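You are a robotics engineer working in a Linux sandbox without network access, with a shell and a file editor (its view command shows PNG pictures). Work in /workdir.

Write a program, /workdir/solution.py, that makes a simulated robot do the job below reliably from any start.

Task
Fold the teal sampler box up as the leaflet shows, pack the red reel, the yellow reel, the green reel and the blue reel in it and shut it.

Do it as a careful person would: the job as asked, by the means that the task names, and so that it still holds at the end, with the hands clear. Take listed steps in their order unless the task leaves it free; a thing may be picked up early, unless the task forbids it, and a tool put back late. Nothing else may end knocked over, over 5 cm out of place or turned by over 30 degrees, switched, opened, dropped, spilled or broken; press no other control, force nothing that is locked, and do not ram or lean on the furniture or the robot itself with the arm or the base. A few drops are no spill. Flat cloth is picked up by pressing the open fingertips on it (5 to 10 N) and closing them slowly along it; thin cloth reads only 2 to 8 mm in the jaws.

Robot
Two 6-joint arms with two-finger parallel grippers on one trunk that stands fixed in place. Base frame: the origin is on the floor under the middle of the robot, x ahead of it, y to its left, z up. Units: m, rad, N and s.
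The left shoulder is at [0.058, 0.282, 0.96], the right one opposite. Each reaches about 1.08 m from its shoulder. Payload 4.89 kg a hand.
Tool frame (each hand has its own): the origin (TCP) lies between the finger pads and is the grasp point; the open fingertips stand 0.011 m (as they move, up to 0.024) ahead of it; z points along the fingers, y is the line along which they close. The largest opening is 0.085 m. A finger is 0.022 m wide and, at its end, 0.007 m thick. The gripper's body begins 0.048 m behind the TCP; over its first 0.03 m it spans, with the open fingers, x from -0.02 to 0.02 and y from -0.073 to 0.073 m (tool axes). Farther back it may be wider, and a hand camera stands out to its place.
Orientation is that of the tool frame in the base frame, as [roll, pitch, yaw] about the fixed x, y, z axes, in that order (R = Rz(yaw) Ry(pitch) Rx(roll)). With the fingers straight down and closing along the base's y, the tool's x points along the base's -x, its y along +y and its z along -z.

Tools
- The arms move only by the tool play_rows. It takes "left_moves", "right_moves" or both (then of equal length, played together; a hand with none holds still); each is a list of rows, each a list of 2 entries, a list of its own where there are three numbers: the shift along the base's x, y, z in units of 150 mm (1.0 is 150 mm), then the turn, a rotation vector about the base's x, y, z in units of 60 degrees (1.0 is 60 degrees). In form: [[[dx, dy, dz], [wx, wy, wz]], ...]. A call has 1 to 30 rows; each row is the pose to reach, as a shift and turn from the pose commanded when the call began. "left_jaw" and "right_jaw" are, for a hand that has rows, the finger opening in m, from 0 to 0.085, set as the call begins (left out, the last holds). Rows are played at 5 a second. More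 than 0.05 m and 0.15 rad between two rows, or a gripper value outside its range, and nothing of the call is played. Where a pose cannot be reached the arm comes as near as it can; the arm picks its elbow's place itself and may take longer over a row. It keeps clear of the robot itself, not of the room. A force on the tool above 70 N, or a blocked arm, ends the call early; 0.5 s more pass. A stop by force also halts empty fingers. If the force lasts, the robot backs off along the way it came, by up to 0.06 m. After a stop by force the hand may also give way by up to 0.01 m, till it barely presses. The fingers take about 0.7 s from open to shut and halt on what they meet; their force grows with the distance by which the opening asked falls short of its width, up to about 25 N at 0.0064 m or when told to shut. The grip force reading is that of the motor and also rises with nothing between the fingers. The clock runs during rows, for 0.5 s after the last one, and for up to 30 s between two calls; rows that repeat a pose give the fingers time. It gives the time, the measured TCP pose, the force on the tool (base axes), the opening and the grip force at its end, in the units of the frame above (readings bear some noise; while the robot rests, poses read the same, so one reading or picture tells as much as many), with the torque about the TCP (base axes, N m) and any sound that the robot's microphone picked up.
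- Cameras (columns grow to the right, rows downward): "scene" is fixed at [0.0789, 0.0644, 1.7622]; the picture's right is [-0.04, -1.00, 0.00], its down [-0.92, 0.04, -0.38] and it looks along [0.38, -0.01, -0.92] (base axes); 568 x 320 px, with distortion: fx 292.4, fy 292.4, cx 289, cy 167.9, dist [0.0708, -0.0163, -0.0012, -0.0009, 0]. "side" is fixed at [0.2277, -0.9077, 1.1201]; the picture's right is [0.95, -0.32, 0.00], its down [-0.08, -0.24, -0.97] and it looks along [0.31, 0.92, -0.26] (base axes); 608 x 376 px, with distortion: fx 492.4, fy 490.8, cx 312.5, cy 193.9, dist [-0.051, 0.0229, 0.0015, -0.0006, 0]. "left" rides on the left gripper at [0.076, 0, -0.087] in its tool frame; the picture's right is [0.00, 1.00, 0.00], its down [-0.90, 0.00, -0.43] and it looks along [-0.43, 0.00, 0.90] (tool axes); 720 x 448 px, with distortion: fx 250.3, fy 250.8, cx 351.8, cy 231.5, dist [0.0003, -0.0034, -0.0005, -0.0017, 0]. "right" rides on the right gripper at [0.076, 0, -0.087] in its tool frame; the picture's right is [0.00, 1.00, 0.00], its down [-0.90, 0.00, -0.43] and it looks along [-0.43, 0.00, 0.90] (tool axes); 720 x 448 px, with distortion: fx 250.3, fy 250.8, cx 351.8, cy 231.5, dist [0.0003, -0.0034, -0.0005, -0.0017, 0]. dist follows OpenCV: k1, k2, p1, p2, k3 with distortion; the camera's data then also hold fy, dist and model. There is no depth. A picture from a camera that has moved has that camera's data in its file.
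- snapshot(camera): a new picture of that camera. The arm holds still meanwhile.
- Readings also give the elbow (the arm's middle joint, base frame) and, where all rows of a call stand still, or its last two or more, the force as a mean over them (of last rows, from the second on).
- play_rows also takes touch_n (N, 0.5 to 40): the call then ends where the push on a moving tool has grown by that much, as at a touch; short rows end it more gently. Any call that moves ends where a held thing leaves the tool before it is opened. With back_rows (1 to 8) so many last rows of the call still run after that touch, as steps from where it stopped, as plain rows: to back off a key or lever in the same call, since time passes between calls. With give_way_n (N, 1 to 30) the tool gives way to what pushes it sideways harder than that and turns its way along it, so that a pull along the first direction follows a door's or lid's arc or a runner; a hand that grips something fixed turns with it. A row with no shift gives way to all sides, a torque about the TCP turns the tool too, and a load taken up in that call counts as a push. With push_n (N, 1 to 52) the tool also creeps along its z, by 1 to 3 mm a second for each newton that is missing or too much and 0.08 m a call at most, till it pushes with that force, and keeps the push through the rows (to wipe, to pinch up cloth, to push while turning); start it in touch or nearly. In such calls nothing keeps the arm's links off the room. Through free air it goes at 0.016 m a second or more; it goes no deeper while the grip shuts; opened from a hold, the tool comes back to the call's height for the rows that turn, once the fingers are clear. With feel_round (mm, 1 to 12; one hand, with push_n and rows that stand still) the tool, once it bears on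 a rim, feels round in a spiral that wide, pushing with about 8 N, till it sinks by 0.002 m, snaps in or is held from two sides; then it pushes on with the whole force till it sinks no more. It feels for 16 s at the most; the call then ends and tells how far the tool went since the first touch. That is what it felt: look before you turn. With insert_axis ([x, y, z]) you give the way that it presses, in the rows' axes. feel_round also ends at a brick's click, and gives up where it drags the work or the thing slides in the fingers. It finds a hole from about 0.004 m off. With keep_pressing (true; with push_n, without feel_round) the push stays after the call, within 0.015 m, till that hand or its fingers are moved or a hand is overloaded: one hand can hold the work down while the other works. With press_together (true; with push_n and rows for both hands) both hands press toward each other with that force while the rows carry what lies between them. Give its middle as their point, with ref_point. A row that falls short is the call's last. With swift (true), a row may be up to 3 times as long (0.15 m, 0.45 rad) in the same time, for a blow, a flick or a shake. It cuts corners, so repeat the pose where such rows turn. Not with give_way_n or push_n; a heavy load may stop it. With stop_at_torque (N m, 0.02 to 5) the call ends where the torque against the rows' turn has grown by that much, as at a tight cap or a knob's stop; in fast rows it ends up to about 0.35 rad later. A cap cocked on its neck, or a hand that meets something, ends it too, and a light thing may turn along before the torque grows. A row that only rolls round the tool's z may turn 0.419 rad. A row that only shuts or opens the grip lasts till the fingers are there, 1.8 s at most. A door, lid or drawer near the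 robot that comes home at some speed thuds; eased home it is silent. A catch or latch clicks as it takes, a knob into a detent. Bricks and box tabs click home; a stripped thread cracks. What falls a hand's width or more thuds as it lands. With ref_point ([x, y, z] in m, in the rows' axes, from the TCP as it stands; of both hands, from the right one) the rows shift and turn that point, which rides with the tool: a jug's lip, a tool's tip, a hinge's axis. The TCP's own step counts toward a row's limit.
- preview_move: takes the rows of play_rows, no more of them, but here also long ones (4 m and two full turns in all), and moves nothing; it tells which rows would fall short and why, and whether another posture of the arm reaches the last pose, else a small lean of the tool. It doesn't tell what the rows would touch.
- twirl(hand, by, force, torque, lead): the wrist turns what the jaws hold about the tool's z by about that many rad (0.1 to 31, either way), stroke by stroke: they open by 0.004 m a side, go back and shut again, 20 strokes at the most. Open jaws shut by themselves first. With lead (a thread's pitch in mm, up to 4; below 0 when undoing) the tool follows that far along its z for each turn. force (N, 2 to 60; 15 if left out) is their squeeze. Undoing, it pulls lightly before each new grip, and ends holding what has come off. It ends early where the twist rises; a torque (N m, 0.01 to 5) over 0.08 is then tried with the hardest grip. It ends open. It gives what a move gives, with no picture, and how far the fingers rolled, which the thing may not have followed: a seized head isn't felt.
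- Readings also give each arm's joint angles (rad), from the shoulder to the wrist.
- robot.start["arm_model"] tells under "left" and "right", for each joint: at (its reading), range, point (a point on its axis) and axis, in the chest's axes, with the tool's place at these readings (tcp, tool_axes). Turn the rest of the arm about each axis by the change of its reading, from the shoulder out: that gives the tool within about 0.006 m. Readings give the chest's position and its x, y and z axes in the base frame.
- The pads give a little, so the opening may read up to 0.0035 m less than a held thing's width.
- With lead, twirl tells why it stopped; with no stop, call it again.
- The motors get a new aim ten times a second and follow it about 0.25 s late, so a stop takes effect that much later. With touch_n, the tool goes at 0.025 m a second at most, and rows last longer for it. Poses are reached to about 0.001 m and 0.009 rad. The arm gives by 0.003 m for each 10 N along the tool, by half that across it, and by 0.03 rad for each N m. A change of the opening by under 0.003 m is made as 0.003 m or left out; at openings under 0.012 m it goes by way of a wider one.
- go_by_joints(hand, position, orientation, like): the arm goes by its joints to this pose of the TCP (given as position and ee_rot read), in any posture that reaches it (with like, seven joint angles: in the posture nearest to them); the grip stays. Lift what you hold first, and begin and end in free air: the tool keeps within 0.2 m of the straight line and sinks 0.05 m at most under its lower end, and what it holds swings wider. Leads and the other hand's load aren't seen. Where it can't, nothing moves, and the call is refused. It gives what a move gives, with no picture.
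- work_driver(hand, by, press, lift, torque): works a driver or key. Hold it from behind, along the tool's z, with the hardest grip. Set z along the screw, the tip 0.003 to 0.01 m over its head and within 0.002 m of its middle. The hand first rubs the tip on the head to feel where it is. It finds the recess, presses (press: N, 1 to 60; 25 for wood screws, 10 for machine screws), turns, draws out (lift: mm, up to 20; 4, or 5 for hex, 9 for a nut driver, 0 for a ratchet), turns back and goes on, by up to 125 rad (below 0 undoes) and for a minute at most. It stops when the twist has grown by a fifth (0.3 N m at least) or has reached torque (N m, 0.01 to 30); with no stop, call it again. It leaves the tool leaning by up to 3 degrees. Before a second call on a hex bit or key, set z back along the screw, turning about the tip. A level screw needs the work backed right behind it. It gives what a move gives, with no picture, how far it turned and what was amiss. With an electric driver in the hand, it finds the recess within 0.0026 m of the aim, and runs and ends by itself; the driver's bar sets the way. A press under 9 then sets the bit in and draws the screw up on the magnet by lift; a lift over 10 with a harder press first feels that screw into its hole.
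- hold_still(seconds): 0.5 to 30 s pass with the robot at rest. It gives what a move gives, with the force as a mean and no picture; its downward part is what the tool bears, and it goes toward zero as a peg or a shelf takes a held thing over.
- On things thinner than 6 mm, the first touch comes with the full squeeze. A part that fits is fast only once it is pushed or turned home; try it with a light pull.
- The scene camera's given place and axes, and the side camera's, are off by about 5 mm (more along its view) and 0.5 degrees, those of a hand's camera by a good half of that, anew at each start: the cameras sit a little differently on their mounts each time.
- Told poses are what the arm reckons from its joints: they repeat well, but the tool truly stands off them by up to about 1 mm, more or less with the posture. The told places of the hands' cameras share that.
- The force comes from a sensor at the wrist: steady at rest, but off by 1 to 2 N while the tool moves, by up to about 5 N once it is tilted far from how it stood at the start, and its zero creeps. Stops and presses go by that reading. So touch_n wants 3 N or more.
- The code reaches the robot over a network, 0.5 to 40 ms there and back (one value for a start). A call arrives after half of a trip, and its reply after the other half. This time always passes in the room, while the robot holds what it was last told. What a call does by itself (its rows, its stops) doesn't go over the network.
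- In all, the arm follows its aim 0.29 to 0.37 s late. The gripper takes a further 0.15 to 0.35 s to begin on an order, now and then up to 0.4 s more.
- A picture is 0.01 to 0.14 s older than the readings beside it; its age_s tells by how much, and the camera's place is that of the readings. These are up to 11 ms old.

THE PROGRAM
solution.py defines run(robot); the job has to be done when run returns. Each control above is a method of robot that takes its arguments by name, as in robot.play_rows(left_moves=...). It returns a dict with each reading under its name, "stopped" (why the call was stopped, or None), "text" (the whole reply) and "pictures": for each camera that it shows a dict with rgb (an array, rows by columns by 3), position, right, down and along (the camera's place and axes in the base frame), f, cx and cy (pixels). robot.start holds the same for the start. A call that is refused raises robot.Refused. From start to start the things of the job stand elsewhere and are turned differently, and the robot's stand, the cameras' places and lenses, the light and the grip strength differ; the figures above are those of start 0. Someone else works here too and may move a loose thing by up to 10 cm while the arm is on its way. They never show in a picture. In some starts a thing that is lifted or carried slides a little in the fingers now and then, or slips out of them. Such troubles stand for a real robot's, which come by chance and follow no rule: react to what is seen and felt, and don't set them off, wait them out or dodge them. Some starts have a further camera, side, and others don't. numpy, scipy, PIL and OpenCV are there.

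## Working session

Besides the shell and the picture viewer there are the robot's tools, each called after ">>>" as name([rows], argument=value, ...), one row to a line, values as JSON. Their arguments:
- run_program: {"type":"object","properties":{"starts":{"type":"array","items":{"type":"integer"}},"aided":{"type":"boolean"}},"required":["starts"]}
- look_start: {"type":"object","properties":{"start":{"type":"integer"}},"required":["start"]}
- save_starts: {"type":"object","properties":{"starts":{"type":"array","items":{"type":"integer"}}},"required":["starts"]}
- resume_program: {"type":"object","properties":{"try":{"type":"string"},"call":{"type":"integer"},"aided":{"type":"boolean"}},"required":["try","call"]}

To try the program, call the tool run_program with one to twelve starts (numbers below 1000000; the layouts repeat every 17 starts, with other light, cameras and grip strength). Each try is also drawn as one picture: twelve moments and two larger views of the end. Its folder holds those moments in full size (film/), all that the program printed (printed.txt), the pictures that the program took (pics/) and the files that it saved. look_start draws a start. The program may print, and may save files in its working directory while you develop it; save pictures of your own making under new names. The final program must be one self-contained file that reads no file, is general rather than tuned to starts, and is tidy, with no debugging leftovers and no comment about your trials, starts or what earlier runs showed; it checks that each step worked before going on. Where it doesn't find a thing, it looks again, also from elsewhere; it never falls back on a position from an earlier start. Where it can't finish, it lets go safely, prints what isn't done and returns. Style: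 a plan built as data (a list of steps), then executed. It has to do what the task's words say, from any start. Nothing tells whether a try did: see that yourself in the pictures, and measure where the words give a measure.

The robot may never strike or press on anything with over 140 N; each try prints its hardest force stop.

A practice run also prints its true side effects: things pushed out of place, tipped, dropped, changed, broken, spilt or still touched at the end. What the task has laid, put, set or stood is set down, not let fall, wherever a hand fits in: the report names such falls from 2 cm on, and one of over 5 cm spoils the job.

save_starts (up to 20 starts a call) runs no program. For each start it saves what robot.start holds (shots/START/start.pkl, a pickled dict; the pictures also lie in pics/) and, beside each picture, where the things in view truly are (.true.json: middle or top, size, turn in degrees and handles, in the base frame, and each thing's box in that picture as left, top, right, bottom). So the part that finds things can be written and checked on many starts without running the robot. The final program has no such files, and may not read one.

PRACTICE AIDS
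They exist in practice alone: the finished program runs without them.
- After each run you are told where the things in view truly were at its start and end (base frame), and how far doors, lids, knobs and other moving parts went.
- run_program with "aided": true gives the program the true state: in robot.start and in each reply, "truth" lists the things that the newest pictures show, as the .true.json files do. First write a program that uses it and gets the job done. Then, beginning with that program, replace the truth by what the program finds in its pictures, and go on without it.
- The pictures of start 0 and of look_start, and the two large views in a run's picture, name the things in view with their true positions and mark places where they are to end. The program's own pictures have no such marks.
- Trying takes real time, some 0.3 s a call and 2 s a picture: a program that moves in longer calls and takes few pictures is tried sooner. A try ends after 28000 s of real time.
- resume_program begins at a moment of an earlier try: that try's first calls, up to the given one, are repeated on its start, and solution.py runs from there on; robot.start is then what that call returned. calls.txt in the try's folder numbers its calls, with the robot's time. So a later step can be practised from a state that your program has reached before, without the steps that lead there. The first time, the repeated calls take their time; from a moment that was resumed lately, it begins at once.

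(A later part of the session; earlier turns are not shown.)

>>> run_program(starts=[2000,2001,2002,2003,2004,2005,2006,2007,2008,2009,2010,2011], aided=true)

```text
start 2000: the program ran to its end; ended at 432 s after 219 calls; force stops 0; side effects: none; picture: runs/051_start2000/film.png
truly, at the start (base frame, m): teal sampler box middle [0.457, -0.102, 0.746], turned -87.0 degrees; red reel middle [0.317, 0.085, 0.761], turned -84.0 degrees; teal sampler box inside top [0.459, -0.102, 0.748], turned -87.0 degrees; yellow reel middle [0.399, 0.051, 0.761], turned -68.0 degrees; green reel middle [0.523, 0.087, 0.761], turned -80.0 degrees; blue reel middle [0.605, 0.101, 0.761], turned 54.0 degrees; corner post middle [0.62, 0.285, 0.768], turned -90.0 degrees; corner post middle [0.62, 0.335, 0.768], turned -90.0 degrees; side rail middle [0.67, 0.31, 0.753], turned -90.0 degrees; side rail middle [0.718, 0.31, 0.753], turned -90.0 degrees; corner post middle [0.62, 0.235, 0.768], turned -90.0 degrees; corner post middle [0.62, 0.385, 0.768], turned -90.0 degrees; show tray leaflet middle [0.854, 0.425, 0.884], turned -90.0 degrees; teal sampler box right lid wing middle [0.647, -0.187, 0.746], turned to 0.0 degrees (shut 90.0, open 0.0); teal sampler box right back ear middle [0.556, -0.202, 0.746], turned to 0.0 degrees (shut 90.0, open 0.0); teal sampler box lid middle [0.64, -0.094, 0.746], turned to 0.0 degrees (shut 90.0, open 0.0)
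truly, at the end (base frame, m): teal sampler box middle [0.442, -0.102, 0.746], turned -85.0 degrees; red reel middle [0.422, -0.137, 0.764], turned -34.0 degrees; teal sampler box inside top [0.444, -0.102, 0.748], turned -85.0 degrees; yellow reel middle [0.478, -0.132, 0.764], turned -19.0 degrees; green reel middle [0.417, -0.071, 0.764], turned -54.0 degrees; blue reel middle [0.472, -0.067, 0.764], turned 80.0 degrees; teal sampler box right lid wing middle [0.453, -0.178, 0.775], turned to 94.2 degrees (shut 90.0, open 0.0); teal sampler box left lid wing middle [0.44, -0.026, 0.775], turned to 93.2 degrees (shut 90.0, open 0.0); teal sampler box left back ear middle [0.505, -0.04, 0.769], turned to 89.3 degrees (shut 90.0, open 0.0); teal sampler box right side middle [0.449, -0.184, 0.769], turned to 89.2 degrees (shut 90.0, open 0.0); teal sampler box left side middle [0.435, -0.021, 0.769], turned to 89.1 degrees (shut 90.0, open 0.0); teal sampler box right back ear middle [0.515, -0.153, 0.769], turned to 89.3 degrees (shut 90.0, open 0.0); teal sampler box lid middle [0.449, -0.102, 0.791], turned to 92.8 degrees (shut 90.0, open 0.0); teal sampler box back wall middle [0.514, -0.096, 0.769], turned to 87.2 degrees (shut 90.0, open 0.0); teal sampler box right front ear middle [0.378, -0.161, 0.769], turned to 89.6 degrees (shut 90.0, open 0.0); teal sampler box wall top middle [0.374, -0.108, 0.792], turned to 87.8 degrees (shut 90.0, open 0.0)
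truly, parts that move: teal sampler box right lid wing turns from 90 (shut) to 0 (open) degrees: 0 at the start, 0 to 169.5 on the way, 94.2 at the end; teal sampler box right back ear turns from 90 (shut) to 0 (open) degrees: 0 at the start, -57.7 to 164.8 on the way, 89.3 at the end; teal sampler box lid turns from 90 (shut) to 0 (open) degrees: 0 at the start, -4.1 to 92.8 on the way, 92.8 at the end; teal sampler box left back ear turns from 90 (shut) to 0 (open) degrees: 0 at the start, -48.2 to 169.3 on the way, 89.3 at the end; teal sampler box right side turns from 90 (shut) to 0 (open) degrees: 0 at the start, 0 to 154.3 on the way, 89.2 at the end; teal sampler box left side turns from 90 (shut) to 0 (open) degrees: 0 at the start, 0 to 151.6 on the way, 89.1 at the end; teal sampler box back wall turns from 90 (shut) to 0 (open) degrees: -0 at the start, -0.4 to 90.6 on the way, 87.2 at the end; teal sampler box left lid wing turns from 90 (shut) to 0 (open) degrees: 0 at the start, 0 to 168.1 on the way, 93.2 at the end
DONE 431.6

start 2001: the program ran to its end; ended at 469 s after 238 calls; force stops 0; side effects: none; picture: runs/051_start2001/film.png
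truly, at the start (base frame, m): teal sampler box middle [0.344, -0.108, 0.746], turned -102.0 degrees; red reel middle [0.245, 0.096, 0.761], turned 162.0 degrees; teal sampler box inside top [0.346, -0.108, 0.748], turned -102.0 degrees; yellow reel middle [0.359, 0.107, 0.761], turned 148.0 degrees; green reel middle [0.464, 0.103, 0.761], turned -115.0 degrees; blue reel middle [0.595, 0.073, 0.761], turned -103.0 degrees; teal sampler box lid flap middle [0.606, -0.164, 0.746], turned to 0.0 degrees (shut 90.0, open 0.0); teal sampler box right lid wing middle [0.506, -0.239, 0.746], turned to 0.0 degrees (shut 90.0, open 0.0); corner post middle [0.57, 0.285, 0.768], turned -90.0 degrees; corner post middle [0.57, 0.235, 0.768], turned -90.0 degrees; corner post middle [0.57, 0.335, 0.768], turned -90.0 degrees; side rail middle [0.62, 0.31, 0.753], turned -90.0 degrees; side rail middle [0.668, 0.31, 0.753], turned -90.0 degrees; teal sampler box lid middle [0.523, -0.146, 0.746], turned to -0.0 degrees (shut 90.0, open 0.0); corner post middle [0.57, 0.385, 0.768], turned -90.0 degrees; show tray leaflet middle [0.804, 0.425, 0.884], turned -90.0 degrees
truly, at the end (base frame, m): teal sampler box middle [0.396, -0.084, 0.746], turned -102.0 degrees; red reel middle [0.366, -0.112, 0.764], turned -166.0 degrees; teal sampler box inside top [0.398, -0.085, 0.748], turned -102.0 degrees; yellow reel middle [0.42, -0.125, 0.764], turned -180.0 degrees; green reel middle [0.38, -0.047, 0.764], turned -106.0 degrees; blue reel middle [0.436, -0.06, 0.764], turned -94.0 degrees; teal sampler box left lid wing middle [0.417, -0.011, 0.775], turned to 93.2 degrees (shut 90.0, open 0.0); teal sampler box right back ear middle [0.451, -0.154, 0.769], turned to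 89.3 degrees (shut 90.0, open 0.0); teal sampler box left side middle [0.414, -0.004, 0.769], turned to 89.1 degrees (shut 90.0, open 0.0); teal sampler box right lid wing middle [0.384, -0.159, 0.775], turned to 93.8 degrees (shut 90.0, open 0.0); teal sampler box right side middle [0.379, -0.164, 0.769], turned to 89.1 degrees (shut 90.0, open 0.0); teal sampler box left back ear middle [0.475, -0.044, 0.769], turned to 89.3 degrees (shut 90.0, open 0.0); teal sampler box lid middle [0.403, -0.086, 0.792], turned to 92.5 degrees (shut 90.0, open 0.0); teal sampler box back wall middle [0.467, -0.1, 0.769], turned to 87.2 degrees (shut 90.0, open 0.0); teal sampler box left front ear middle [0.341, -0.018, 0.769], turned to 89.6 degrees (shut 90.0, open 0.0); teal sampler box wall top middle [0.329, -0.07, 0.792], turned to 87.4 degrees (shut 90.0, open 0.0)
truly, parts that move: teal sampler box lid flap turns from 90 (shut) to 0 (open) degrees: 0 at the start, 0 to 125.5 on the way, 87 at the end; teal sampler box right lid wing turns from 90 (shut) to 0 (open) degrees: 0 at the start, 0 to 168.5 on the way, 93.8 at the end; teal sampler box lid turns from 90 (shut) to 0 (open) degrees: -0 at the start, -0 to 92.5 on the way, 92.5 at the end; teal sampler box right back ear turns from 90 (shut) to 0 (open) degrees: 0 at the start, -53.8 to 168.2 on the way, 89.3 at the end; teal sampler box left back ear turns from 90 (shut) to 0 (open) degrees: 0 at the start, -48.3 to 168 on the way, 89.3 at the end; teal sampler box left side turns from 90 (shut) to 0 (open) degrees: 0 at the start, 0 to 151.6 on the way, 89.1 at the end; teal sampler box right side turns from 90 (shut) to 0 (open) degrees: 0 at the start, 0 to 153.1 on the way, 89.1 at the end; teal sampler box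 back wall turns from 90 (shut) to 0 (open) degrees: -0 at the start, -0.6 to 90.5 on the way, 87.2 at the end
DONE 468.8

start 2002: the program ran to its end; ended at 436 s after 214 calls; force stops 0; side effects: none; picture: runs/051_start2002/film.png
truly, at the start (base frame, m): teal sampler box middle [0.446, -0.078, 0.746], turned -107.0 degrees; red reel middle [0.291, 0.062, 0.761], turned 123.0 degrees; teal sampler box inside top [0.448, -0.079, 0.748], turned -107.0 degrees; yellow reel middle [0.416, 0.085, 0.761], turned 101.0 degrees; green reel middle [0.504, 0.095, 0.761], turned -108.0 degrees; blue reel middle [0.6, 0.058, 0.761], turned -113.0 degrees; teal sampler box right lid wing middle [0.597, -0.222, 0.746], turned to 0.0 degrees (shut 90.0, open 0.0); teal sampler box lid middle [0.621, -0.132, 0.746], turned to -0.0 degrees (shut 90.0, open 0.0); corner post middle [0.62, 0.285, 0.768], turned -90.0 degrees; corner post middle [0.62, 0.335, 0.768], turned -90.0 degrees; teal sampler box right back ear middle [0.505, -0.205, 0.746], turned to 0.0 degrees (shut 90.0, open 0.0); teal sampler box lid flap middle [0.702, -0.156, 0.746], turned to 0.0 degrees (shut 90.0, open 0.0); corner post middle [0.62, 0.235, 0.768], turned -90.0 degrees; corner post middle [0.62, 0.385, 0.768], turned -90.0 degrees; side rail middle [0.67, 0.31, 0.753], turned -90.0 degrees; teal sampler box back wall middle [0.536, -0.106, 0.746], turned to -0.0 degrees (shut 90.0, open 0.0)
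truly, at the end (base frame, m): teal sampler box middle [0.45, -0.087, 0.746], turned -105.0 degrees; red reel middle [0.418, -0.112, 0.764], turned 152.0 degrees; teal sampler box inside top [0.452, -0.087, 0.748], turned -105.0 degrees; yellow reel middle [0.472, -0.127, 0.764], turned 130.0 degrees; green reel middle [0.435, -0.048, 0.764], turned -103.0 degrees; blue reel middle [0.49, -0.063, 0.764], turned -108.0 degrees; teal sampler box left lid wing middle [0.474, -0.014, 0.775], turned to 93.4 degrees (shut 90.0, open 0.0); teal sampler box right back ear middle [0.501, -0.159, 0.769], turned to 89.3 degrees (shut 90.0, open 0.0); teal sampler box left side middle [0.472, -0.008, 0.769], turned to 89.3 degrees (shut 90.0, open 0.0); teal sampler box right lid wing middle [0.434, -0.161, 0.775], turned to 93.7 degrees (shut 90.0, open 0.0); teal sampler box right side middle [0.429, -0.165, 0.769], turned to 89.3 degrees (shut 90.0, open 0.0); teal sampler box lid middle [0.457, -0.088, 0.792], turned to 92.4 degrees (shut 90.0, open 0.0); teal sampler box left back ear middle [0.531, -0.05, 0.769], turned to 89.3 degrees (shut 90.0, open 0.0); teal sampler box back wall middle [0.52, -0.106, 0.769], turned to 87.2 degrees (shut 90.0, open 0.0); teal sampler box left front ear middle [0.398, -0.017, 0.769], turned to 89.6 degrees (shut 90.0, open 0.0); teal sampler box wall top middle [0.384, -0.068, 0.792], turned to 90.0 degrees (shut 90.0, open 0.0)
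truly, parts that move: teal sampler box right lid wing turns from 90 (shut) to 0 (open) degrees: 0 at the start, 0 to 169.9 on the way, 93.7 at the end; teal sampler box lid turns from 90 (shut) to 0 (open) degrees: -0 at the start, -4 to 92.4 on the way, 92.4 at the end; teal sampler box right back ear turns from 90 (shut) to 0 (open) degrees: 0 at the start, -54.2 to 168 on the way, 89.3 at the end; teal sampler box lid flap turns from 90 (shut) to 0 (open) degrees: 0 at the start, 0 to 122.4 on the way, 87.1 at the end; teal sampler box back wall turns from 90 (shut) to 0 (open) degrees: -0 at the start, -0.6 to 90.6 on the way, 87.2 at the end; teal sampler box left back ear turns from 90 (shut) to 0 (open) degrees: 0 at the start, -46.3 to 167.4 on the way, 89.3 at the end; teal sampler box left side turns from 90 (shut) to 0 (open) degrees: -0 at the start, -0 to 151.1 on the way, 89.3 at the end; teal sampler box right side turns from 90 (shut) to 0 (open) degrees: 0 at the start, 0 to 153.3 on the way, 89.3 at the end
DONE 436.2

start 2003: the program ran to its end; ended at 459 s after 240 calls; force stops 0; side effects: none; picture: runs/051_start2003/film.png
truly, at the start (base frame, m): teal sampler box middle [0.426, -0.181, 0.746], turned -106.0 degrees; red reel middle [0.295, 0.013, 0.761], turned -83.0 degrees; teal sampler box inside top [0.427, -0.181, 0.748], turned -106.0 degrees; yellow reel middle [0.382, 0.003, 0.761], turned 134.0 degrees; green reel middle [0.614, -0.004, 0.761], turned -55.0 degrees; blue reel middle [0.461, 0.001, 0.761], turned -80.0 degrees; corner post middle [0.57, 0.135, 0.768], turned -90.0 degrees; corner post middle [0.57, 0.185, 0.768], turned -90.0 degrees; corner post middle [0.57, 0.235, 0.768], turned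 -90.0 degrees; side rail middle [0.62, 0.21, 0.753], turned -90.0 degrees; side rail middle [0.668, 0.21, 0.753], turned -90.0 degrees; corner post middle [0.57, 0.285, 0.768], turned -90.0 degrees; end board middle [0.515, 0.06, 0.765], turned 0.0 degrees; show tray leaflet middle [0.804, 0.325, 0.884], turned -90.0 degrees; teal sampler box right back ear middle [0.487, -0.306, 0.746], turned to 0.0 degrees (shut 90.0, open 0.0); teal sampler box back wall middle [0.516, -0.206, 0.746], turned to -0.0 degrees (shut 90.0, open 0.0)
truly, at the end (base frame, m): teal sampler box middle [0.403, -0.182, 0.746], turned -104.0 degrees; red reel middle [0.372, -0.207, 0.764], turned -53.0 degrees; teal sampler box inside top [0.405, -0.182, 0.748], turned -104.0 degrees; yellow reel middle [0.427, -0.222, 0.764], turned 164.0 degrees; green reel middle [0.389, -0.145, 0.764], turned -48.0 degrees; blue reel middle [0.443, -0.159, 0.764], turned 28.0 degrees; teal sampler box left lid wing middle [0.426, -0.109, 0.775], turned to 93.7 degrees (shut 90.0, open 0.0); teal sampler box right back ear middle [0.456, -0.253, 0.769], turned to 89.4 degrees (shut 90.0, open 0.0); teal sampler box left side middle [0.424, -0.103, 0.769], turned to 89.6 degrees (shut 90.0, open 0.0); teal sampler box right lid wing middle [0.389, -0.256, 0.775], turned to 94.5 degrees (shut 90.0, open 0.0); teal sampler box right side middle [0.383, -0.261, 0.769], turned to 89.6 degrees (shut 90.0, open 0.0); teal sampler box lid middle [0.41, -0.183, 0.792], turned to 92.2 degrees (shut 90.0, open 0.0); teal sampler box left back ear middle [0.484, -0.144, 0.769], turned to 89.4 degrees (shut 90.0, open 0.0); teal sampler box back wall middle [0.474, -0.2, 0.769], turned to 87.1 degrees (shut 90.0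, open 0.0); teal sampler box left front ear middle [0.35, -0.113, 0.769], turned to 89.6 degrees (shut 90.0, open 0.0); teal sampler box wall top middle [0.337, -0.165, 0.791], turned to 92.3 degrees (shut 90.0, open 0.0)
truly, parts that move: teal sampler box right back ear turns from 90 (shut) to 0 (open) degrees: 0 at the start, -56.3 to 166.8 on the way, 89.4 at the end; teal sampler box back wall turns from 90 (shut) to 0 (open) degrees: -0 at the start, -0.8 to 90.6 on the way, 87.1 at the end; teal sampler box left side turns from 90 (shut) to 0 (open) degrees: 0 at the start, 0 to 150 on the way, 89.6 at the end; teal sampler box left back ear turns from 90 (shut) to 0 (open) degrees: 0 at the start, -41.8 to 165.9 on the way, 89.4 at the end; teal sampler box right lid wing turns from 90 (shut) to 0 (open) degrees: 0 at the start, 0 to 170.4 on the way, 94.5 at the end; teal sampler box right side turns from 90 (shut) to 0 (open) degrees: 0 at the start, 0 to 153.9 on the way, 89.6 at the end; teal sampler box lid turns from 90 (shut) to 0 (open) degrees: 0 at the start, -4 to 92.2 on the way, 92.2 at the end; teal sampler box left front ear turns from 90 (shut) to 0 (open) degrees: -0 at the start, -41.9 to 156.9 on the way, 89.6 at the end
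DONE 458.7

start 2004: the program ran to its end; ended at 437 s after 212 calls; force stops 0; side effects: none; picture: runs/051_start2004/film.png
truly, at the start (base frame, m): teal sampler box middle [0.543, -0.143, 0.746], turned -120.0 degrees; red reel middle [0.357, 0.037, 0.761], turned -32.0 degrees; teal sampler box inside top [0.544, -0.144, 0.748], turned -120.0 degrees; yellow reel middle [0.434, 0.049, 0.761], turned -90.0 degrees; green reel middle [0.549, 0.054, 0.761], turned 4.0 degrees; blue reel middle [0.696, -0.028, 0.761], turned -66.0 degrees; teal sampler box right side middle [0.491, -0.234, 0.746], turned to 0.0 degrees (shut 90.0, open 0.0); show tray middle [0.491, 0.26, 0.757], turned -90.0 degrees; end board middle [0.615, 0.11, 0.765], turned 0.0 degrees; end board middle [0.43, 0.11, 0.765], turned 0.0 degrees; teal sampler box right back ear middle [0.572, -0.28, 0.746], turned to 0.0 degrees (shut 90.0, open 0.0); teal sampler box back wall middle [0.625, -0.19, 0.746], turned to -0.0 degrees (shut 90.0, open 0.0); corner post middle [0.67, 0.185, 0.768], turned -90.0 degrees; teal sampler box right front ear middle [0.407, -0.186, 0.746], turned to -0.0 degrees (shut 90.0, open 0.0); teal sampler box front wall middle [0.461, -0.096, 0.746], turned to -0.0 degrees (shut 90.0, open 0.0); corner post middle [0.67, 0.235, 0.768], turned -90.0 degrees
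truly, at the end (base frame, m): teal sampler box middle [0.536, -0.144, 0.746], turned -118.0 degrees; red reel middle [0.499, -0.162, 0.764], turned -16.0 degrees; teal sampler box inside top [0.538, -0.145, 0.748], turned -118.0 degrees; yellow reel middle [0.549, -0.188, 0.764], turned -74.0 degrees; green reel middle [0.53, -0.104, 0.764], turned 45.0 degrees; blue reel middle [0.58, -0.131, 0.764], turned -25.0 degrees; teal sampler box left lid wing middle [0.576, -0.079, 0.776], turned to 94.0 degrees (shut 90.0, open 0.0); teal sampler box right back ear middle [0.57, -0.226, 0.769], turned to 89.3 degrees (shut 90.0, open 0.0); teal sampler box left side middle [0.575, -0.072, 0.769], turned to 89.1 degrees (shut 90.0, open 0.0); teal sampler box right lid wing middle [0.504, -0.213, 0.776], turned to 94.3 degrees (shut 90.0, open 0.0); teal sampler box back wall middle [0.6, -0.178, 0.769], turned to 87.1 degrees (shut 90.0, open 0.0); teal sampler box lid middle [0.543, -0.148, 0.792], turned to 92.0 degrees (shut 90.0, open 0.0); teal sampler box left front ear middle [0.501, -0.065, 0.769], turned to 89.6 degrees (shut 90.0, open 0.0); teal sampler box right side middle [0.498, -0.216, 0.769], turned to 89.1 degrees (shut 90.0, open 0.0); teal sampler box left back ear middle [0.623, -0.127, 0.769], turned to 89.3 degrees (shut 90.0, open 0.0); teal sampler box wall top middle [0.476, -0.112, 0.792], turned to 87.5 degrees (shut 90.0, open 0.0)
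truly, parts that move: teal sampler box right side turns from 90 (shut) to 0 (open) degrees: 0 at the start, 0 to 153.1 on the way, 89.1 at the end; teal sampler box right back ear turns from 90 (shut) to 0 (open) degrees: 0 at the start, -53.7 to 168.4 on the way, 89.3 at the end; teal sampler box back wall turns from 90 (shut) to 0 (open) degrees: -0 at the start, -0.7 to 90.6 on the way, 87.1 at the end; teal sampler box right front ear turns from 90 (shut) to 0 (open) degrees: -0 at the start, -53.7 to 156.5 on the way, 89.6 at the end; teal sampler box front wall turns from 90 (shut) to 0 (open) degrees: -0 at the start, -0.3 to 90.6 on the way, 89.3 at the end; teal sampler box left side turns from 90 (shut) to 0 (open) degrees: 0 at the start, 0 to 148.9 on the way, 89.1 at the end; teal sampler box right lid wing turns from 90 (shut) to 0 (open) degrees: 0 at the start, -0.2 to 170.8 on the way, 94.3 at the end; teal sampler box left back ear turns from 90 (shut) to 0 (open) degrees: 0 at the start, -37.6 to 166.4 on the way, 89.3 at the end
DONE 437.0

start 2005: the program ran to its end; ended at 466 s after 223 calls; force stops 0; side effects: none; picture: runs/051_start2005/film.png
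truly, at the start (base frame, m): teal sampler box middle [0.47, -0.077, 0.746], turned -83.0 degrees; red reel middle [0.376, 0.097, 0.761], turned 93.0 degrees; teal sampler box inside top [0.472, -0.077, 0.748], turned -83.0 degrees; yellow reel middle [0.305, 0.037, 0.761], turned 20.0 degrees; green reel middle [0.516, 0.104, 0.761], turned -107.0 degrees; blue reel middle [0.603, 0.106, 0.761], turned 3.0 degrees; end board middle [0.565, 0.16, 0.765], turned 0.0 degrees; corner post middle [0.62, 0.235, 0.768], turned -90.0 degrees; teal sampler box right side middle [0.483, -0.18, 0.746], turned to 0.0 degrees (shut 90.0, open 0.0); teal sampler box right back ear middle [0.576, -0.169, 0.746], turned to 0.0 degrees (shut 90.0, open 0.0); corner post middle [0.62, 0.285, 0.768], turned -90.0 degrees; end board middle [0.38, 0.16, 0.765], turned 0.0 degrees; teal sampler box back wall middle [0.564, -0.065, 0.746], turned to -0.0 degrees (shut 90.0, open 0.0); show tray middle [0.441, 0.31, 0.757], turned -90.0 degrees; corner post middle [0.62, 0.335, 0.768], turned -90.0 degrees; teal sampler box right front ear middle [0.387, -0.192, 0.746], turned to -0.0 degrees (shut 90.0, open 0.0)
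truly, at the end (base frame, m): teal sampler box middle [0.432, -0.094, 0.746], turned -81.0 degrees; red reel middle [0.413, -0.13, 0.764], turned 146.0 degrees; teal sampler box inside top [0.434, -0.093, 0.748], turned -81.0 degrees; yellow reel middle [0.47, -0.121, 0.764], turned 73.0 degrees; green reel middle [0.403, -0.065, 0.764], turned -54.0 degrees; blue reel middle [0.459, -0.056, 0.764], turned 80.0 degrees; teal sampler box right lid wing middle [0.448, -0.168, 0.774], turned to 94.5 degrees (shut 90.0, open 0.0); teal sampler box left back ear middle [0.491, -0.027, 0.769], turned to 89.3 degrees (shut 90.0, open 0.0); teal sampler box right side middle [0.445, -0.174, 0.769], turned to 89.2 degrees (shut 90.0, open 0.0); teal sampler box left lid wing middle [0.425, -0.018, 0.775], turned to 94.8 degrees (shut 90.0, open 0.0); teal sampler box left side middle [0.42, -0.013, 0.769], turned to 89.2 degrees (shut 90.0, open 0.0); teal sampler box right back ear middle [0.509, -0.139, 0.769], turned to 89.3 degrees (shut 90.0, open 0.0); teal sampler box lid middle [0.439, -0.093, 0.791], turned to 92.8 degrees (shut 90.0, open 0.0); teal sampler box back wall middle [0.504, -0.083, 0.769], turned to 87.2 degrees (shut 90.0, open 0.0); teal sampler box right front ear middle [0.373, -0.157, 0.769], turned to 89.6 degrees (shut 90.0, open 0.0); teal sampler box wall top middle [0.365, -0.104, 0.792], turned to 88.4 degrees (shut 90.0, open 0.0)
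truly, parts that move: teal sampler box right side turns from 90 (shut) to 0 (open) degrees: 0 at the start, 0 to 153.3 on the way, 89.2 at the end; teal sampler box right back ear turns from 90 (shut) to 0 (open) degrees: 0 at the start, -54.3 to 167.9 on the way, 89.3 at the end; teal sampler box back wall turns from 90 (shut) to 0 (open) degrees: -0 at the start, -0.6 to 90.6 on the way, 87.2 at the end; teal sampler box right front ear turns from 90 (shut) to 0 (open) degrees: -0 at the start, -54.4 to 157.3 on the way, 89.6 at the end; teal sampler box left back ear turns from 90 (shut) to 0 (open) degrees: 0 at the start, -49.9 to 169.4 on the way, 89.3 at the end; teal sampler box left lid wing turns from 90 (shut) to 0 (open) degrees: 0 at the start, 0 to 170.2 on the way, 94.8 at the end; teal sampler box left side turns from 90 (shut) to 0 (open) degrees: 0 at the start, 0 to 152 on the way, 89.2 at the end; teal sampler box right lid wing turns from 90 (shut) to 0 (open) degrees: 0 at the start, 0 to 169.7 on the way, 94.5 at the end
DONE 466.2

start 2006: the program ran to its end; ended at 439 s after 220 calls; force stops 0; side effects: none; picture: runs/051_start2006/film.png
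truly, at the start (base frame, m): teal sampler box middle [0.426, -0.114, 0.746], turned -89.0 degrees; red reel middle [0.243, -0.002, 0.761], turned 136.0 degrees; teal sampler box inside top [0.428, -0.114, 0.748], turned -89.0 degrees; yellow reel middle [0.314, 0.056, 0.761], turned -95.0 degrees; green reel middle [0.459, 0.056, 0.761], turned -83.0 degrees; blue reel middle [0.562, 0.034, 0.761], turned -47.0 degrees; corner post middle [0.57, 0.235, 0.768], turned -90.0 degrees; light switch rocker middle [0.886, -0.25, 1.143], turned to 7.0 degrees (shut -7.0, open 7.0); side rail middle [0.62, 0.26, 0.753], turned -90.0 degrees; corner post middle [0.57, 0.285, 0.768], turned -90.0 degrees; corner post middle [0.57, 0.185, 0.768], turned -90.0 degrees; side rail middle [0.668, 0.26, 0.753], turned -90.0 degrees; show tray leaflet middle [0.804, 0.375, 0.884], turned -90.0 degrees; corner post middle [0.57, 0.335, 0.768], turned -90.0 degrees; end board middle [0.515, 0.11, 0.765], turned 0.0 degrees; show tray middle [0.391, 0.26, 0.757], turned -90.0 degrees
truly, at the end (base frame, m): teal sampler box middle [0.387, -0.147, 0.746], turned -87.0 degrees; red reel middle [0.363, -0.183, 0.764], turned -176.0 degrees; teal sampler box inside top [0.389, -0.147, 0.748], turned -87.0 degrees; yellow reel middle [0.421, -0.179, 0.764], turned -48.0 degrees; green reel middle [0.36, -0.117, 0.764], turned -35.0 degrees; blue reel middle [0.417, -0.114, 0.764], turned 1.0 degrees; teal sampler box right lid wing middle [0.396, -0.223, 0.774], turned to 94.4 degrees (shut 90.0, open 0.0); teal sampler box left lid wing middle [0.387, -0.072, 0.774], turned to 95.3 degrees (shut 90.0, open 0.0); teal sampler box left back ear middle [0.452, -0.087, 0.769], turned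 to 89.4 degrees (shut 90.0, open 0.0); teal sampler box right side middle [0.392, -0.229, 0.769], turned to 89.3 degrees (shut 90.0, open 0.0); teal sampler box left side middle [0.382, -0.066, 0.769], turned to 89.3 degrees (shut 90.0, open 0.0); teal sampler box right back ear middle [0.459, -0.2, 0.769], turned to 89.4 degrees (shut 90.0, open 0.0); teal sampler box lid middle [0.394, -0.147, 0.791], turned to 93.4 degrees (shut 90.0, open 0.0); teal sampler box back wall middle [0.46, -0.143, 0.769], turned to 87.3 degrees (shut 90.0, open 0.0); teal sampler box right front ear middle [0.322, -0.204, 0.769], turned to 89.6 degrees (shut 90.0, open 0.0); teal sampler box left front ear middle [0.316, -0.098, 0.769], turned to 89.6 degrees (shut 90.0, open 0.0)
truly, parts that move: light switch rocker turns from -7 (shut) to 7 (open) degrees: 7 at the start, 7 to 7 on the way, 7 at the end; teal sampler box left back ear turns from 90 (shut) to 0 (open) degrees: 0 at the start, -59.4 to 166.5 on the way, 89.4 at the end; teal sampler box right back ear turns from 90 (shut) to 0 (open) degrees: 0 at the start, -49.2 to 167.1 on the way, 89.4 at the end; teal sampler box left side turns from 90 (shut) to 0 (open) degrees: 0 at the start, 0 to 154.8 on the way, 89.3 at the end; teal sampler box right side turns from 90 (shut) to 0 (open) degrees: 0 at the start, 0 to 151.9 on the way, 89.3 at the end; teal sampler box back wall turns from 90 (shut) to 0 (open) degrees: -0 at the start, -0.6 to 90.6 on the way, 87.3 at the end; teal sampler box left lid wing turns from 90 (shut) to 0 (open) degrees: 0 at the start, 0 to 171.7 on the way, 95.3 at the end; teal sampler box right lid wing turns from 90 (shut) to 0 (open) degrees: 0 at the start, 0 to 170.9 on the way, 94.4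 at the end
DONE 438.5

start 2007: the program ran to its end; ended at 449 s after 223 calls; force stops 0; side effects: none; picture: runs/051_start2007/film.png
truly, at the start (base frame, m): teal sampler box middle [0.546, -0.007, 0.746], turned -96.0 degrees; red reel middle [0.444, 0.173, 0.761], turned -43.0 degrees; teal sampler box inside top [0.548, -0.007, 0.748], turned -96.0 degrees; yellow reel middle [0.782, 0.162, 0.761], turned 96.0 degrees; green reel middle [0.605, 0.197, 0.761], turned -83.0 degrees; blue reel middle [0.691, 0.139, 0.761], turned -107.0 degrees; teal sampler box right side middle [0.535, -0.111, 0.746], turned to 0.0 degrees (shut 90.0, open 0.0); teal sampler box right back ear middle [0.629, -0.12, 0.746], turned to 0.0 degrees (shut 90.0, open 0.0); show tray middle [0.541, 0.41, 0.757], turned -90.0 degrees; teal sampler box right front ear middle [0.439, -0.101, 0.746], turned to -0.0 degrees (shut 90.0, open 0.0); corner post middle [0.72, 0.435, 0.768], turned -90.0 degrees; corner post middle [0.72, 0.385, 0.768], turned -90.0 degrees; teal sampler box back wall middle [0.64, -0.017, 0.746], turned to -0.0 degrees (shut 90.0, open 0.0); corner post middle [0.72, 0.485, 0.768], turned -90.0 degrees; corner post middle [0.72, 0.335, 0.768], turned -90.0 degrees; teal sampler box front wall middle [0.452, 0.002, 0.746], turned to -0.0 degrees (shut 90.0, open 0.0)
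truly, at the end (base frame, m): teal sampler box middle [0.538, -0.007, 0.746], turned -94.0 degrees; red reel middle [0.511, -0.038, 0.764], turned -2.0 degrees; teal sampler box inside top [0.54, -0.007, 0.748], turned -94.0 degrees; yellow reel middle [0.567, -0.042, 0.764], turned 137.0 degrees; green reel middle [0.515, 0.027, 0.764], turned -42.0 degrees; blue reel middle [0.572, 0.024, 0.764], turned -67.0 degrees; teal sampler box left lid wing middle [0.548, 0.068, 0.775], turned to 95.0 degrees (shut 90.0, open 0.0); teal sampler box right lid wing middle [0.537, -0.082, 0.775], turned to 94.6 degrees (shut 90.0, open 0.0); teal sampler box left side middle [0.544, 0.075, 0.769], turned to 89.1 degrees (shut 90.0, open 0.0); teal sampler box right back ear middle [0.603, -0.068, 0.769], turned to 89.3 degrees (shut 90.0, open 0.0); teal sampler box right side middle [0.533, -0.088, 0.769], turned to 89.1 degrees (shut 90.0, open 0.0); teal sampler box left back ear middle [0.611, 0.045, 0.769], turned to 89.3 degrees (shut 90.0, open 0.0); teal sampler box lid middle [0.545, -0.007, 0.792], turned to 92.6 degrees (shut 90.0, open 0.0); teal sampler box back wall middle [0.611, -0.012, 0.769], turned to 87.2 degrees (shut 90.0, open 0.0); teal sampler box left front ear middle [0.474, 0.051, 0.769], turned to 89.6 degrees (shut 90.0, open 0.0); teal sampler box wall top middle [0.47, -0.002, 0.792], turned to 88.3 degrees (shut 90.0, open 0.0)
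truly, parts that move: teal sampler box right side turns from 90 (shut) to 0 (open) degrees: 0 at the start, 0 to 152.7 on the way, 89.1 at the end; teal sampler box right back ear turns from 90 (shut) to 0 (open) degrees: 0 at the start, -52.1 to 168.2 on the way, 89.3 at the end; teal sampler box right front ear turns from 90 (shut) to 0 (open) degrees: -0 at the start, -52.1 to 156.9 on the way, 89.6 at the end; teal sampler box back wall turns from 90 (shut) to 0 (open) degrees: -0 at the start, -0.8 to 90.6 on the way, 87.2 at the end; teal sampler box front wall turns from 90 (shut) to 0 (open) degrees: -0 at the start, -0.3 to 90.7 on the way, 89.3 at the end; teal sampler box left back ear turns from 90 (shut) to 0 (open) degrees: 0 at the start, -54.9 to 167.4 on the way, 89.3 at the end; teal sampler box left side turns from 90 (shut) to 0 (open) degrees: 0 at the start, 0 to 153.5 on the way, 89.1 at the end; teal sampler box right lid wing turns from 90 (shut) to 0 (open) degrees: 0 at the start, 0 to 171.1 on the way, 94.6 at the end
DONE 449.1

start 2008: the program ran to its end; ended at 472 s after 231 calls; force stops 0; side effects: none; picture: runs/051_start2008/film.png
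truly, at the start (base frame, m): teal sampler box middle [0.567, -0.058, 0.746], turned -103.0 degrees; red reel middle [0.443, 0.15, 0.761], turned 85.0 degrees; teal sampler box inside top [0.569, -0.059, 0.748], turned -103.0 degrees; yellow reel middle [0.531, 0.153, 0.761], turned -93.0 degrees; green reel middle [0.602, 0.155, 0.761], turned -94.0 degrees; blue reel middle [0.683, 0.106, 0.761], turned -100.0 degrees; corner post middle [0.72, 0.385, 0.768], turned -90.0 degrees; corner post middle [0.72, 0.435, 0.768], turned -90.0 degrees; corner post middle [0.72, 0.335, 0.768], turned -90.0 degrees; teal sampler box right lid wing middle [0.727, -0.192, 0.746], turned to 0.0 degrees (shut 90.0, open 0.0); teal sampler box right back ear middle [0.635, -0.181, 0.746], turned to 0.0 degrees (shut 90.0, open 0.0); corner post middle [0.72, 0.285, 0.768], turned -90.0 degrees; side rail middle [0.77, 0.36, 0.753], turned -90.0 degrees; side rail middle [0.818, 0.36, 0.753], turned -90.0 degrees; teal sampler box lid middle [0.746, -0.1, 0.746], turned to 0.0 degrees (shut 90.0, open 0.0); teal sampler box back wall middle [0.659, -0.08, 0.746], turned to -0.0 degrees (shut 90.0, open 0.0)
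truly, at the end (base frame, m): teal sampler box middle [0.544, -0.057, 0.746], turned -101.0 degrees; red reel middle [0.516, -0.085, 0.764], turned 120.0 degrees; teal sampler box inside top [0.546, -0.057, 0.748], turned -101.0 degrees; yellow reel middle [0.571, -0.096, 0.764], turned -58.0 degrees; green reel middle [0.528, -0.02, 0.764], turned 13.0 degrees; blue reel middle [0.583, -0.031, 0.764], turned -89.0 degrees; teal sampler box left lid wing middle [0.562, 0.017, 0.775], turned to 94.6 degrees (shut 90.0, open 0.0); teal sampler box right back ear middle [0.601, -0.125, 0.769], turned to 89.3 degrees (shut 90.0, open 0.0); teal sampler box left side middle [0.559, 0.023, 0.769], turned to 89.1 degrees (shut 90.0, open 0.0); teal sampler box right lid wing middle [0.534, -0.132, 0.775], turned to 93.8 degrees (shut 90.0, open 0.0); teal sampler box right side middle [0.529, -0.138, 0.769], turned to 89.1 degrees (shut 90.0, open 0.0); teal sampler box left back ear middle [0.622, -0.014, 0.769], turned to 89.3 degrees (shut 90.0, open 0.0); teal sampler box lid middle [0.551, -0.058, 0.792], turned to 92.6 degrees (shut 90.0, open 0.0); teal sampler box back wall middle [0.616, -0.07, 0.769], turned to 87.2 degrees (shut 90.0, open 0.0); teal sampler box left front ear middle [0.487, 0.008, 0.769], turned to 89.6 degrees (shut 90.0, open 0.0); teal sampler box wall top middle [0.477, -0.044, 0.792], turned to 88.3 degrees (shut 90.0, open 0.0)
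truly, parts that move: teal sampler box right lid wing turns from 90 (shut) to 0 (open) degrees: 0 at the start, 0 to 169.4 on the way, 93.8 at the end; teal sampler box right back ear turns from 90 (shut) to 0 (open) degrees: 0 at the start, -47.5 to 166.8 on the way, 89.3 at the end; teal sampler box lid turns from 90 (shut) to 0 (open) degrees: 0 at the start, -4.4 to 92.6 on the way, 92.6 at the end; teal sampler box back wall turns from 90 (shut) to 0 (open) degrees: -0 at the start, -0.7 to 90.6 on the way, 87.2 at the end; teal sampler box right side turns from 90 (shut) to 0 (open) degrees: 0 at the start, 0 to 151.4 on the way, 89.1 at the end; teal sampler box left side turns from 90 (shut) to 0 (open) degrees: 0 at the start, 0 to 151.3 on the way, 89.1 at the end; teal sampler box left back ear turns from 90 (shut) to 0 (open) degrees: 0 at the start, -47.1 to 166.6 on the way, 89.3 at the end; teal sampler box left front ear turns from 90 (shut) to 0 (open) degrees: -0 at the start, -47.1 to 156.5 on the way, 89.6 at the end
DONE 472.3

start 2009: the program ran to its end; ended at 449 s after 227 calls; force stops 0; side effects: none; picture: runs/051_start2009/film.png
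truly, at the start (base frame, m): teal sampler box middle [0.421, 0.0, 0.746], turned -90.0 degrees; red reel middle [0.26, 0.142, 0.761], turned -161.0 degrees; teal sampler box inside top [0.423, 0.0, 0.748], turned -90.0 degrees; yellow reel middle [0.359, 0.176, 0.761], turned -84.0 degrees; green reel middle [0.469, 0.205, 0.761], turned -97.0 degrees; blue reel middle [0.551, 0.201, 0.761], turned -110.0 degrees; teal sampler box right back ear middle [0.514, -0.105, 0.746], turned to 0.0 degrees (shut 90.0, open 0.0); teal sampler box right lid wing middle [0.606, -0.096, 0.746], turned to 0.0 degrees (shut 90.0, open 0.0); corner post middle [0.57, 0.335, 0.768], turned -90.0 degrees; end board middle [0.515, 0.26, 0.765], turned 0.0 degrees; corner post middle [0.57, 0.385, 0.768], turned -90.0 degrees; teal sampler box back wall middle [0.515, -0.001, 0.746], turned to -0.0 degrees (shut 90.0, open 0.0); teal sampler box lid middle [0.604, -0.002, 0.746], turned to 0.0 degrees (shut 90.0, open 0.0); corner post middle [0.57, 0.435, 0.768], turned -90.0 degrees; teal sampler box right side middle [0.42, -0.105, 0.746], turned to 0.0 degrees (shut 90.0, open 0.0); teal sampler box lid flap middle [0.689, -0.003, 0.746], turned to 0.0 degrees (shut 90.0, open 0.0)
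truly, at the end (base frame, m): teal sampler box middle [0.375, 0.0, 0.746], turned -90.0 degrees; red reel middle [0.351, -0.032, 0.764], turned -116.0 degrees; teal sampler box inside top [0.377, 0.0, 0.748], turned -90.0 degrees; yellow reel middle [0.407, -0.033, 0.764], turned -39.0 degrees; green reel middle [0.351, 0.033, 0.764], turned -52.0 degrees; blue reel middle [0.407, 0.033, 0.764], turned -65.0 degrees; teal sampler box right lid wing middle [0.379, -0.076, 0.775], turned to 93.7 degrees (shut 90.0, open 0.0); teal sampler box left lid wing middle [0.379, 0.076, 0.775], turned to 93.8 degrees (shut 90.0, open 0.0); teal sampler box right side middle [0.375, -0.082, 0.769], turned to 89.1 degrees (shut 90.0, open 0.0); teal sampler box right back ear middle [0.443, -0.056, 0.769], turned to 89.3 degrees (shut 90.0, open 0.0); teal sampler box left side middle [0.375, 0.082, 0.769], turned to 89.1 degrees (shut 90.0, open 0.0); teal sampler box left back ear middle [0.443, 0.056, 0.769], turned to 89.3 degrees (shut 90.0, open 0.0); teal sampler box lid middle [0.382, 0.0, 0.792], turned to 92.3 degrees (shut 90.0, open 0.0); teal sampler box back wall middle [0.448, 0.0, 0.769], turned to 87.2 degrees (shut 90.0, open 0.0); teal sampler box right front ear middle [0.307, -0.053, 0.769], turned to 89.6 degrees (shut 90.0, open 0.0); teal sampler box left front ear middle [0.306, 0.053, 0.769], turned to 89.6 degrees (shut 90.0, open 0.0)
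truly, parts that move: teal sampler box right back ear turns from 90 (shut) to 0 (open) degrees: 0 at the start, -51.9 to 169.1 on the way, 89.3 at the end; teal sampler box right lid wing turns from 90 (shut) to 0 (open) degrees: 0 at the start, 0 to 168.8 on the way, 93.7 at the end; teal sampler box back wall turns from 90 (shut) to 0 (open) degrees: -0 at the start, -0.8 to 90.5 on the way, 87.2 at the end; teal sampler box lid turns from 90 (shut) to 0 (open) degrees: 0 at the start, -0.5 to 92.3 on the way, 92.3 at the end; teal sampler box right side turns from 90 (shut) to 0 (open) degrees: 0 at the start, 0 to 152.6 on the way, 89.1 at the end; teal sampler box lid flap turns from 90 (shut) to 0 (open) degrees: 0 at the start, 0 to 123.6 on the way, 87.1 at the end; teal sampler box left back ear turns from 90 (shut) to 0 (open) degrees: 0 at the start, -51.6 to 167.4 on the way, 89.3 at the end; teal sampler box left side turns from 90 (shut) to 0 (open) degrees: 0 at the start, 0 to 152.5 on the way, 89.1 at the end
DONE 448.6

start 2010: the program ran to its end; ended at 425 s after 214 calls; force stops 0; side effects: none; picture: runs/051_start2010/film.png
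truly, at the start (base frame, m): teal sampler box middle [0.381, -0.18, 0.746], turned -101.0 degrees; red reel middle [0.276, 0.024, 0.761], turned 145.0 degrees; teal sampler box inside top [0.383, -0.181, 0.748], turned -101.0 degrees; yellow reel middle [0.361, 0.027, 0.761], turned -65.0 degrees; green reel middle [0.44, 0.063, 0.761], turned -92.0 degrees; blue reel middle [0.533, 0.056, 0.761], turned -36.0 degrees; light switch rocker middle [0.886, -0.25, 1.143], turned to 7.0 degrees (shut -7.0, open 7.0); teal sampler box lid flap middle [0.644, -0.233, 0.746], turned to 0.0 degrees (shut 90.0, open 0.0); teal sampler box right lid wing middle [0.545, -0.309, 0.746], turned to 0.0 degrees (shut 90.0, open 0.0); corner post middle [0.57, 0.185, 0.768], turned -90.0 degrees; teal sampler box lid middle [0.561, -0.216, 0.746], turned to -0.0 degrees (shut 90.0, open 0.0); end board middle [0.515, 0.11, 0.765], turned 0.0 degrees; corner post middle [0.57, 0.235, 0.768], turned -90.0 degrees; corner post middle [0.57, 0.285, 0.768], turned -90.0 degrees; side rail middle [0.62, 0.26, 0.753], turned -90.0 degrees; teal sampler box right back ear middle [0.453, -0.301, 0.746], turned to 0.0 degrees (shut 90.0, open 0.0)
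truly, at the end (base frame, m): teal sampler box middle [0.402, -0.175, 0.746], turned -102.0 degrees; red reel middle [0.37, -0.203, 0.764], turned 178.0 degrees; teal sampler box inside top [0.404, -0.176, 0.748], turned -102.0 degrees; yellow reel middle [0.427, -0.215, 0.764], turned -32.0 degrees; green reel middle [0.386, -0.139, 0.764], turned -83.0 degrees; blue reel middle [0.439, -0.151, 0.764], turned 20.0 degrees; teal sampler box left lid wing middle [0.422, -0.102, 0.774], turned to 95.0 degrees (shut 90.0, open 0.0); teal sampler box left side middle [0.419, -0.095, 0.769], turned to 89.6 degrees (shut 90.0, open 0.0); teal sampler box right back ear middle [0.457, -0.245, 0.769], turned to 89.4 degrees (shut 90.0, open 0.0); teal sampler box right lid wing middle [0.391, -0.25, 0.774], turned to 94.7 degrees (shut 90.0, open 0.0); teal sampler box right side middle [0.385, -0.255, 0.769], turned to 89.6 degrees (shut 90.0, open 0.0); teal sampler box left back ear middle [0.481, -0.135, 0.769], turned to 89.4 degrees (shut 90.0, open 0.0); teal sampler box lid middle [0.409, -0.177, 0.791], turned to 93.3 degrees (shut 90.0, open 0.0); teal sampler box back wall middle [0.473, -0.19, 0.769], turned to 87.2 degrees (shut 90.0, open 0.0); teal sampler box left front ear middle [0.346, -0.109, 0.769], turned to 89.6 degrees (shut 90.0, open 0.0); teal sampler box wall top middle [0.335, -0.161, 0.791], turned to 91.9 degrees (shut 90.0, open 0.0)
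truly, parts that move: light switch rocker turns from -7 (shut) to 7 (open) degrees: 7 at the start, 7 to 7 on the way, 7 at the end; teal sampler box lid flap turns from 90 (shut) to 0 (open) degrees: 0 at the start, 0 to 126.4 on the way, 86.2 at the end; teal sampler box right lid wing turns from 90 (shut) to 0 (open) degrees: 0 at the start, 0 to 170.5 on the way, 94.7 at the end; teal sampler box lid turns from 90 (shut) to 0 (open) degrees: -0 at the start, -0.3 to 93.3 on the way, 93.3 at the end; teal sampler box right back ear turns from 90 (shut) to 0 (open) degrees: 0 at the start, -54.7 to 165.9 on the way, 89.4 at the end; teal sampler box left back ear turns from 90 (shut) to 0 (open) degrees: 0 at the start, -50.8 to 167.4 on the way, 89.4 at the end; teal sampler box left side turns from 90 (shut) to 0 (open) degrees: 0 at the start, 0 to 152.3 on the way, 89.6 at the end; teal sampler box right side turns from 90 (shut) to 0 (open) degrees: -0 at the start, -0 to 153.4 on the way, 89.6 at the end
DONE 424.5

start 2011: the program ran to its end; ended at 431 s after 217 calls; force stops 0; side effects: none; picture: runs/051_start2011/film.png
truly, at the start (base frame, m): teal sampler box middle [0.406, -0.078, 0.746], turned -97.0 degrees; red reel middle [0.332, 0.13, 0.761], turned -52.0 degrees; teal sampler box inside top [0.407, -0.078, 0.748], turned -97.0 degrees; yellow reel middle [0.618, 0.081, 0.761], turned 95.0 degrees; green reel middle [0.422, 0.13, 0.761], turned -91.0 degrees; blue reel middle [0.55, 0.154, 0.761], turned -68.0 degrees; show tray leaflet middle [0.804, 0.475, 0.884], turned -90.0 degrees; corner post middle [0.57, 0.435, 0.768], turned -90.0 degrees; corner post middle [0.57, 0.385, 0.768], turned -90.0 degrees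; light switch rocker middle [0.886, -0.15, 1.143], turned to 7.0 degrees (shut -7.0, open 7.0); side rail middle [0.668, 0.36, 0.753], turned -90.0 degrees; side rail middle [0.62, 0.36, 0.753], turned -90.0 degrees; teal sampler box lid middle [0.587, -0.1, 0.746], turned to 0.0 degrees (shut 90.0, open 0.0); corner post middle [0.57, 0.335, 0.768], turned -90.0 degrees; teal sampler box right lid wing middle [0.579, -0.194, 0.746], turned to 0.0 degrees (shut 90.0, open 0.0); teal sampler box lid flap middle [0.671, -0.111, 0.746], turned to 0.0 degrees (shut 90.0, open 0.0)
truly, at the end (base frame, m): teal sampler box middle [0.386, -0.08, 0.746], turned -96.0 degrees; red reel middle [0.361, -0.11, 0.764], turned -13.0 degrees; teal sampler box inside top [0.388, -0.08, 0.748], turned -96.0 degrees; yellow reel middle [0.416, -0.115, 0.764], turned 134.0 degrees; green reel middle [0.367, -0.044, 0.764], turned -28.0 degrees; blue reel middle [0.423, -0.05, 0.764], turned -5.0 degrees; teal sampler box left lid wing middle [0.398, -0.005, 0.775], turned to 93.6 degrees (shut 90.0, open 0.0); teal sampler box right lid wing middle [0.382, -0.155, 0.775], turned to 94.2 degrees (shut 90.0, open 0.0); teal sampler box right back ear middle [0.448, -0.143, 0.769], turned to 89.3 degrees (shut 90.0, open 0.0); teal sampler box left side middle [0.395, 0.002, 0.769], turned to 89.1 degrees (shut 90.0, open 0.0); teal sampler box right side middle [0.378, -0.161, 0.769], turned to 89.1 degrees (shut 90.0, open 0.0); teal sampler box left back ear middle [0.46, -0.031, 0.769], turned to 89.3 degrees (shut 90.0, open 0.0); teal sampler box lid middle [0.393, -0.08, 0.792], turned to 92.7 degrees (shut 90.0, open 0.0); teal sampler box back wall middle [0.458, -0.087,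 0.769], turned to 87.2 degrees (shut 90.0, open 0.0); teal sampler box left front ear middle [0.324, -0.019, 0.769], turned to 89.6 degrees (shut 90.0, open 0.0); teal sampler box wall top middle [0.318, -0.072, 0.792], turned to 87.4 degrees (shut 90.0, open 0.0)
truly, parts that move: light switch rocker turns from -7 (shut) to 7 (open) degrees: 7 at the start, 7 to 7 on the way, 7 at the end; teal sampler box lid turns from 90 (shut) to 0 (open) degrees: 0 at the start, -0.2 to 92.7 on the way, 92.7 at the end; teal sampler box right lid wing turns from 90 (shut) to 0 (open) degrees: 0 at the start, 0 to 170.4 on the way, 94.2 at the end; teal sampler box lid flap turns from 90 (shut) to 0 (open) degrees: 0 at the start, 0 to 124.6 on the way, 86.7 at the end; teal sampler box right back ear turns from 90 (shut) to 0 (open) degrees: 0 at the start, -55.4 to 165.5 on the way, 89.3 at the end; teal sampler box left back ear turns from 90 (shut) to 0 (open) degrees: 0 at the start, -44 to 170.8 on the way, 89.3 at the end; teal sampler box left side turns from 90 (shut) to 0 (open) degrees: 0 at the start, 0 to 150.5 on the way, 89.1 at the end; teal sampler box right side turns from 90 (shut) to 0 (open) degrees: 0 at the start, 0 to 153.6 on the way, 89.1 at the end
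DONE 430.8
```

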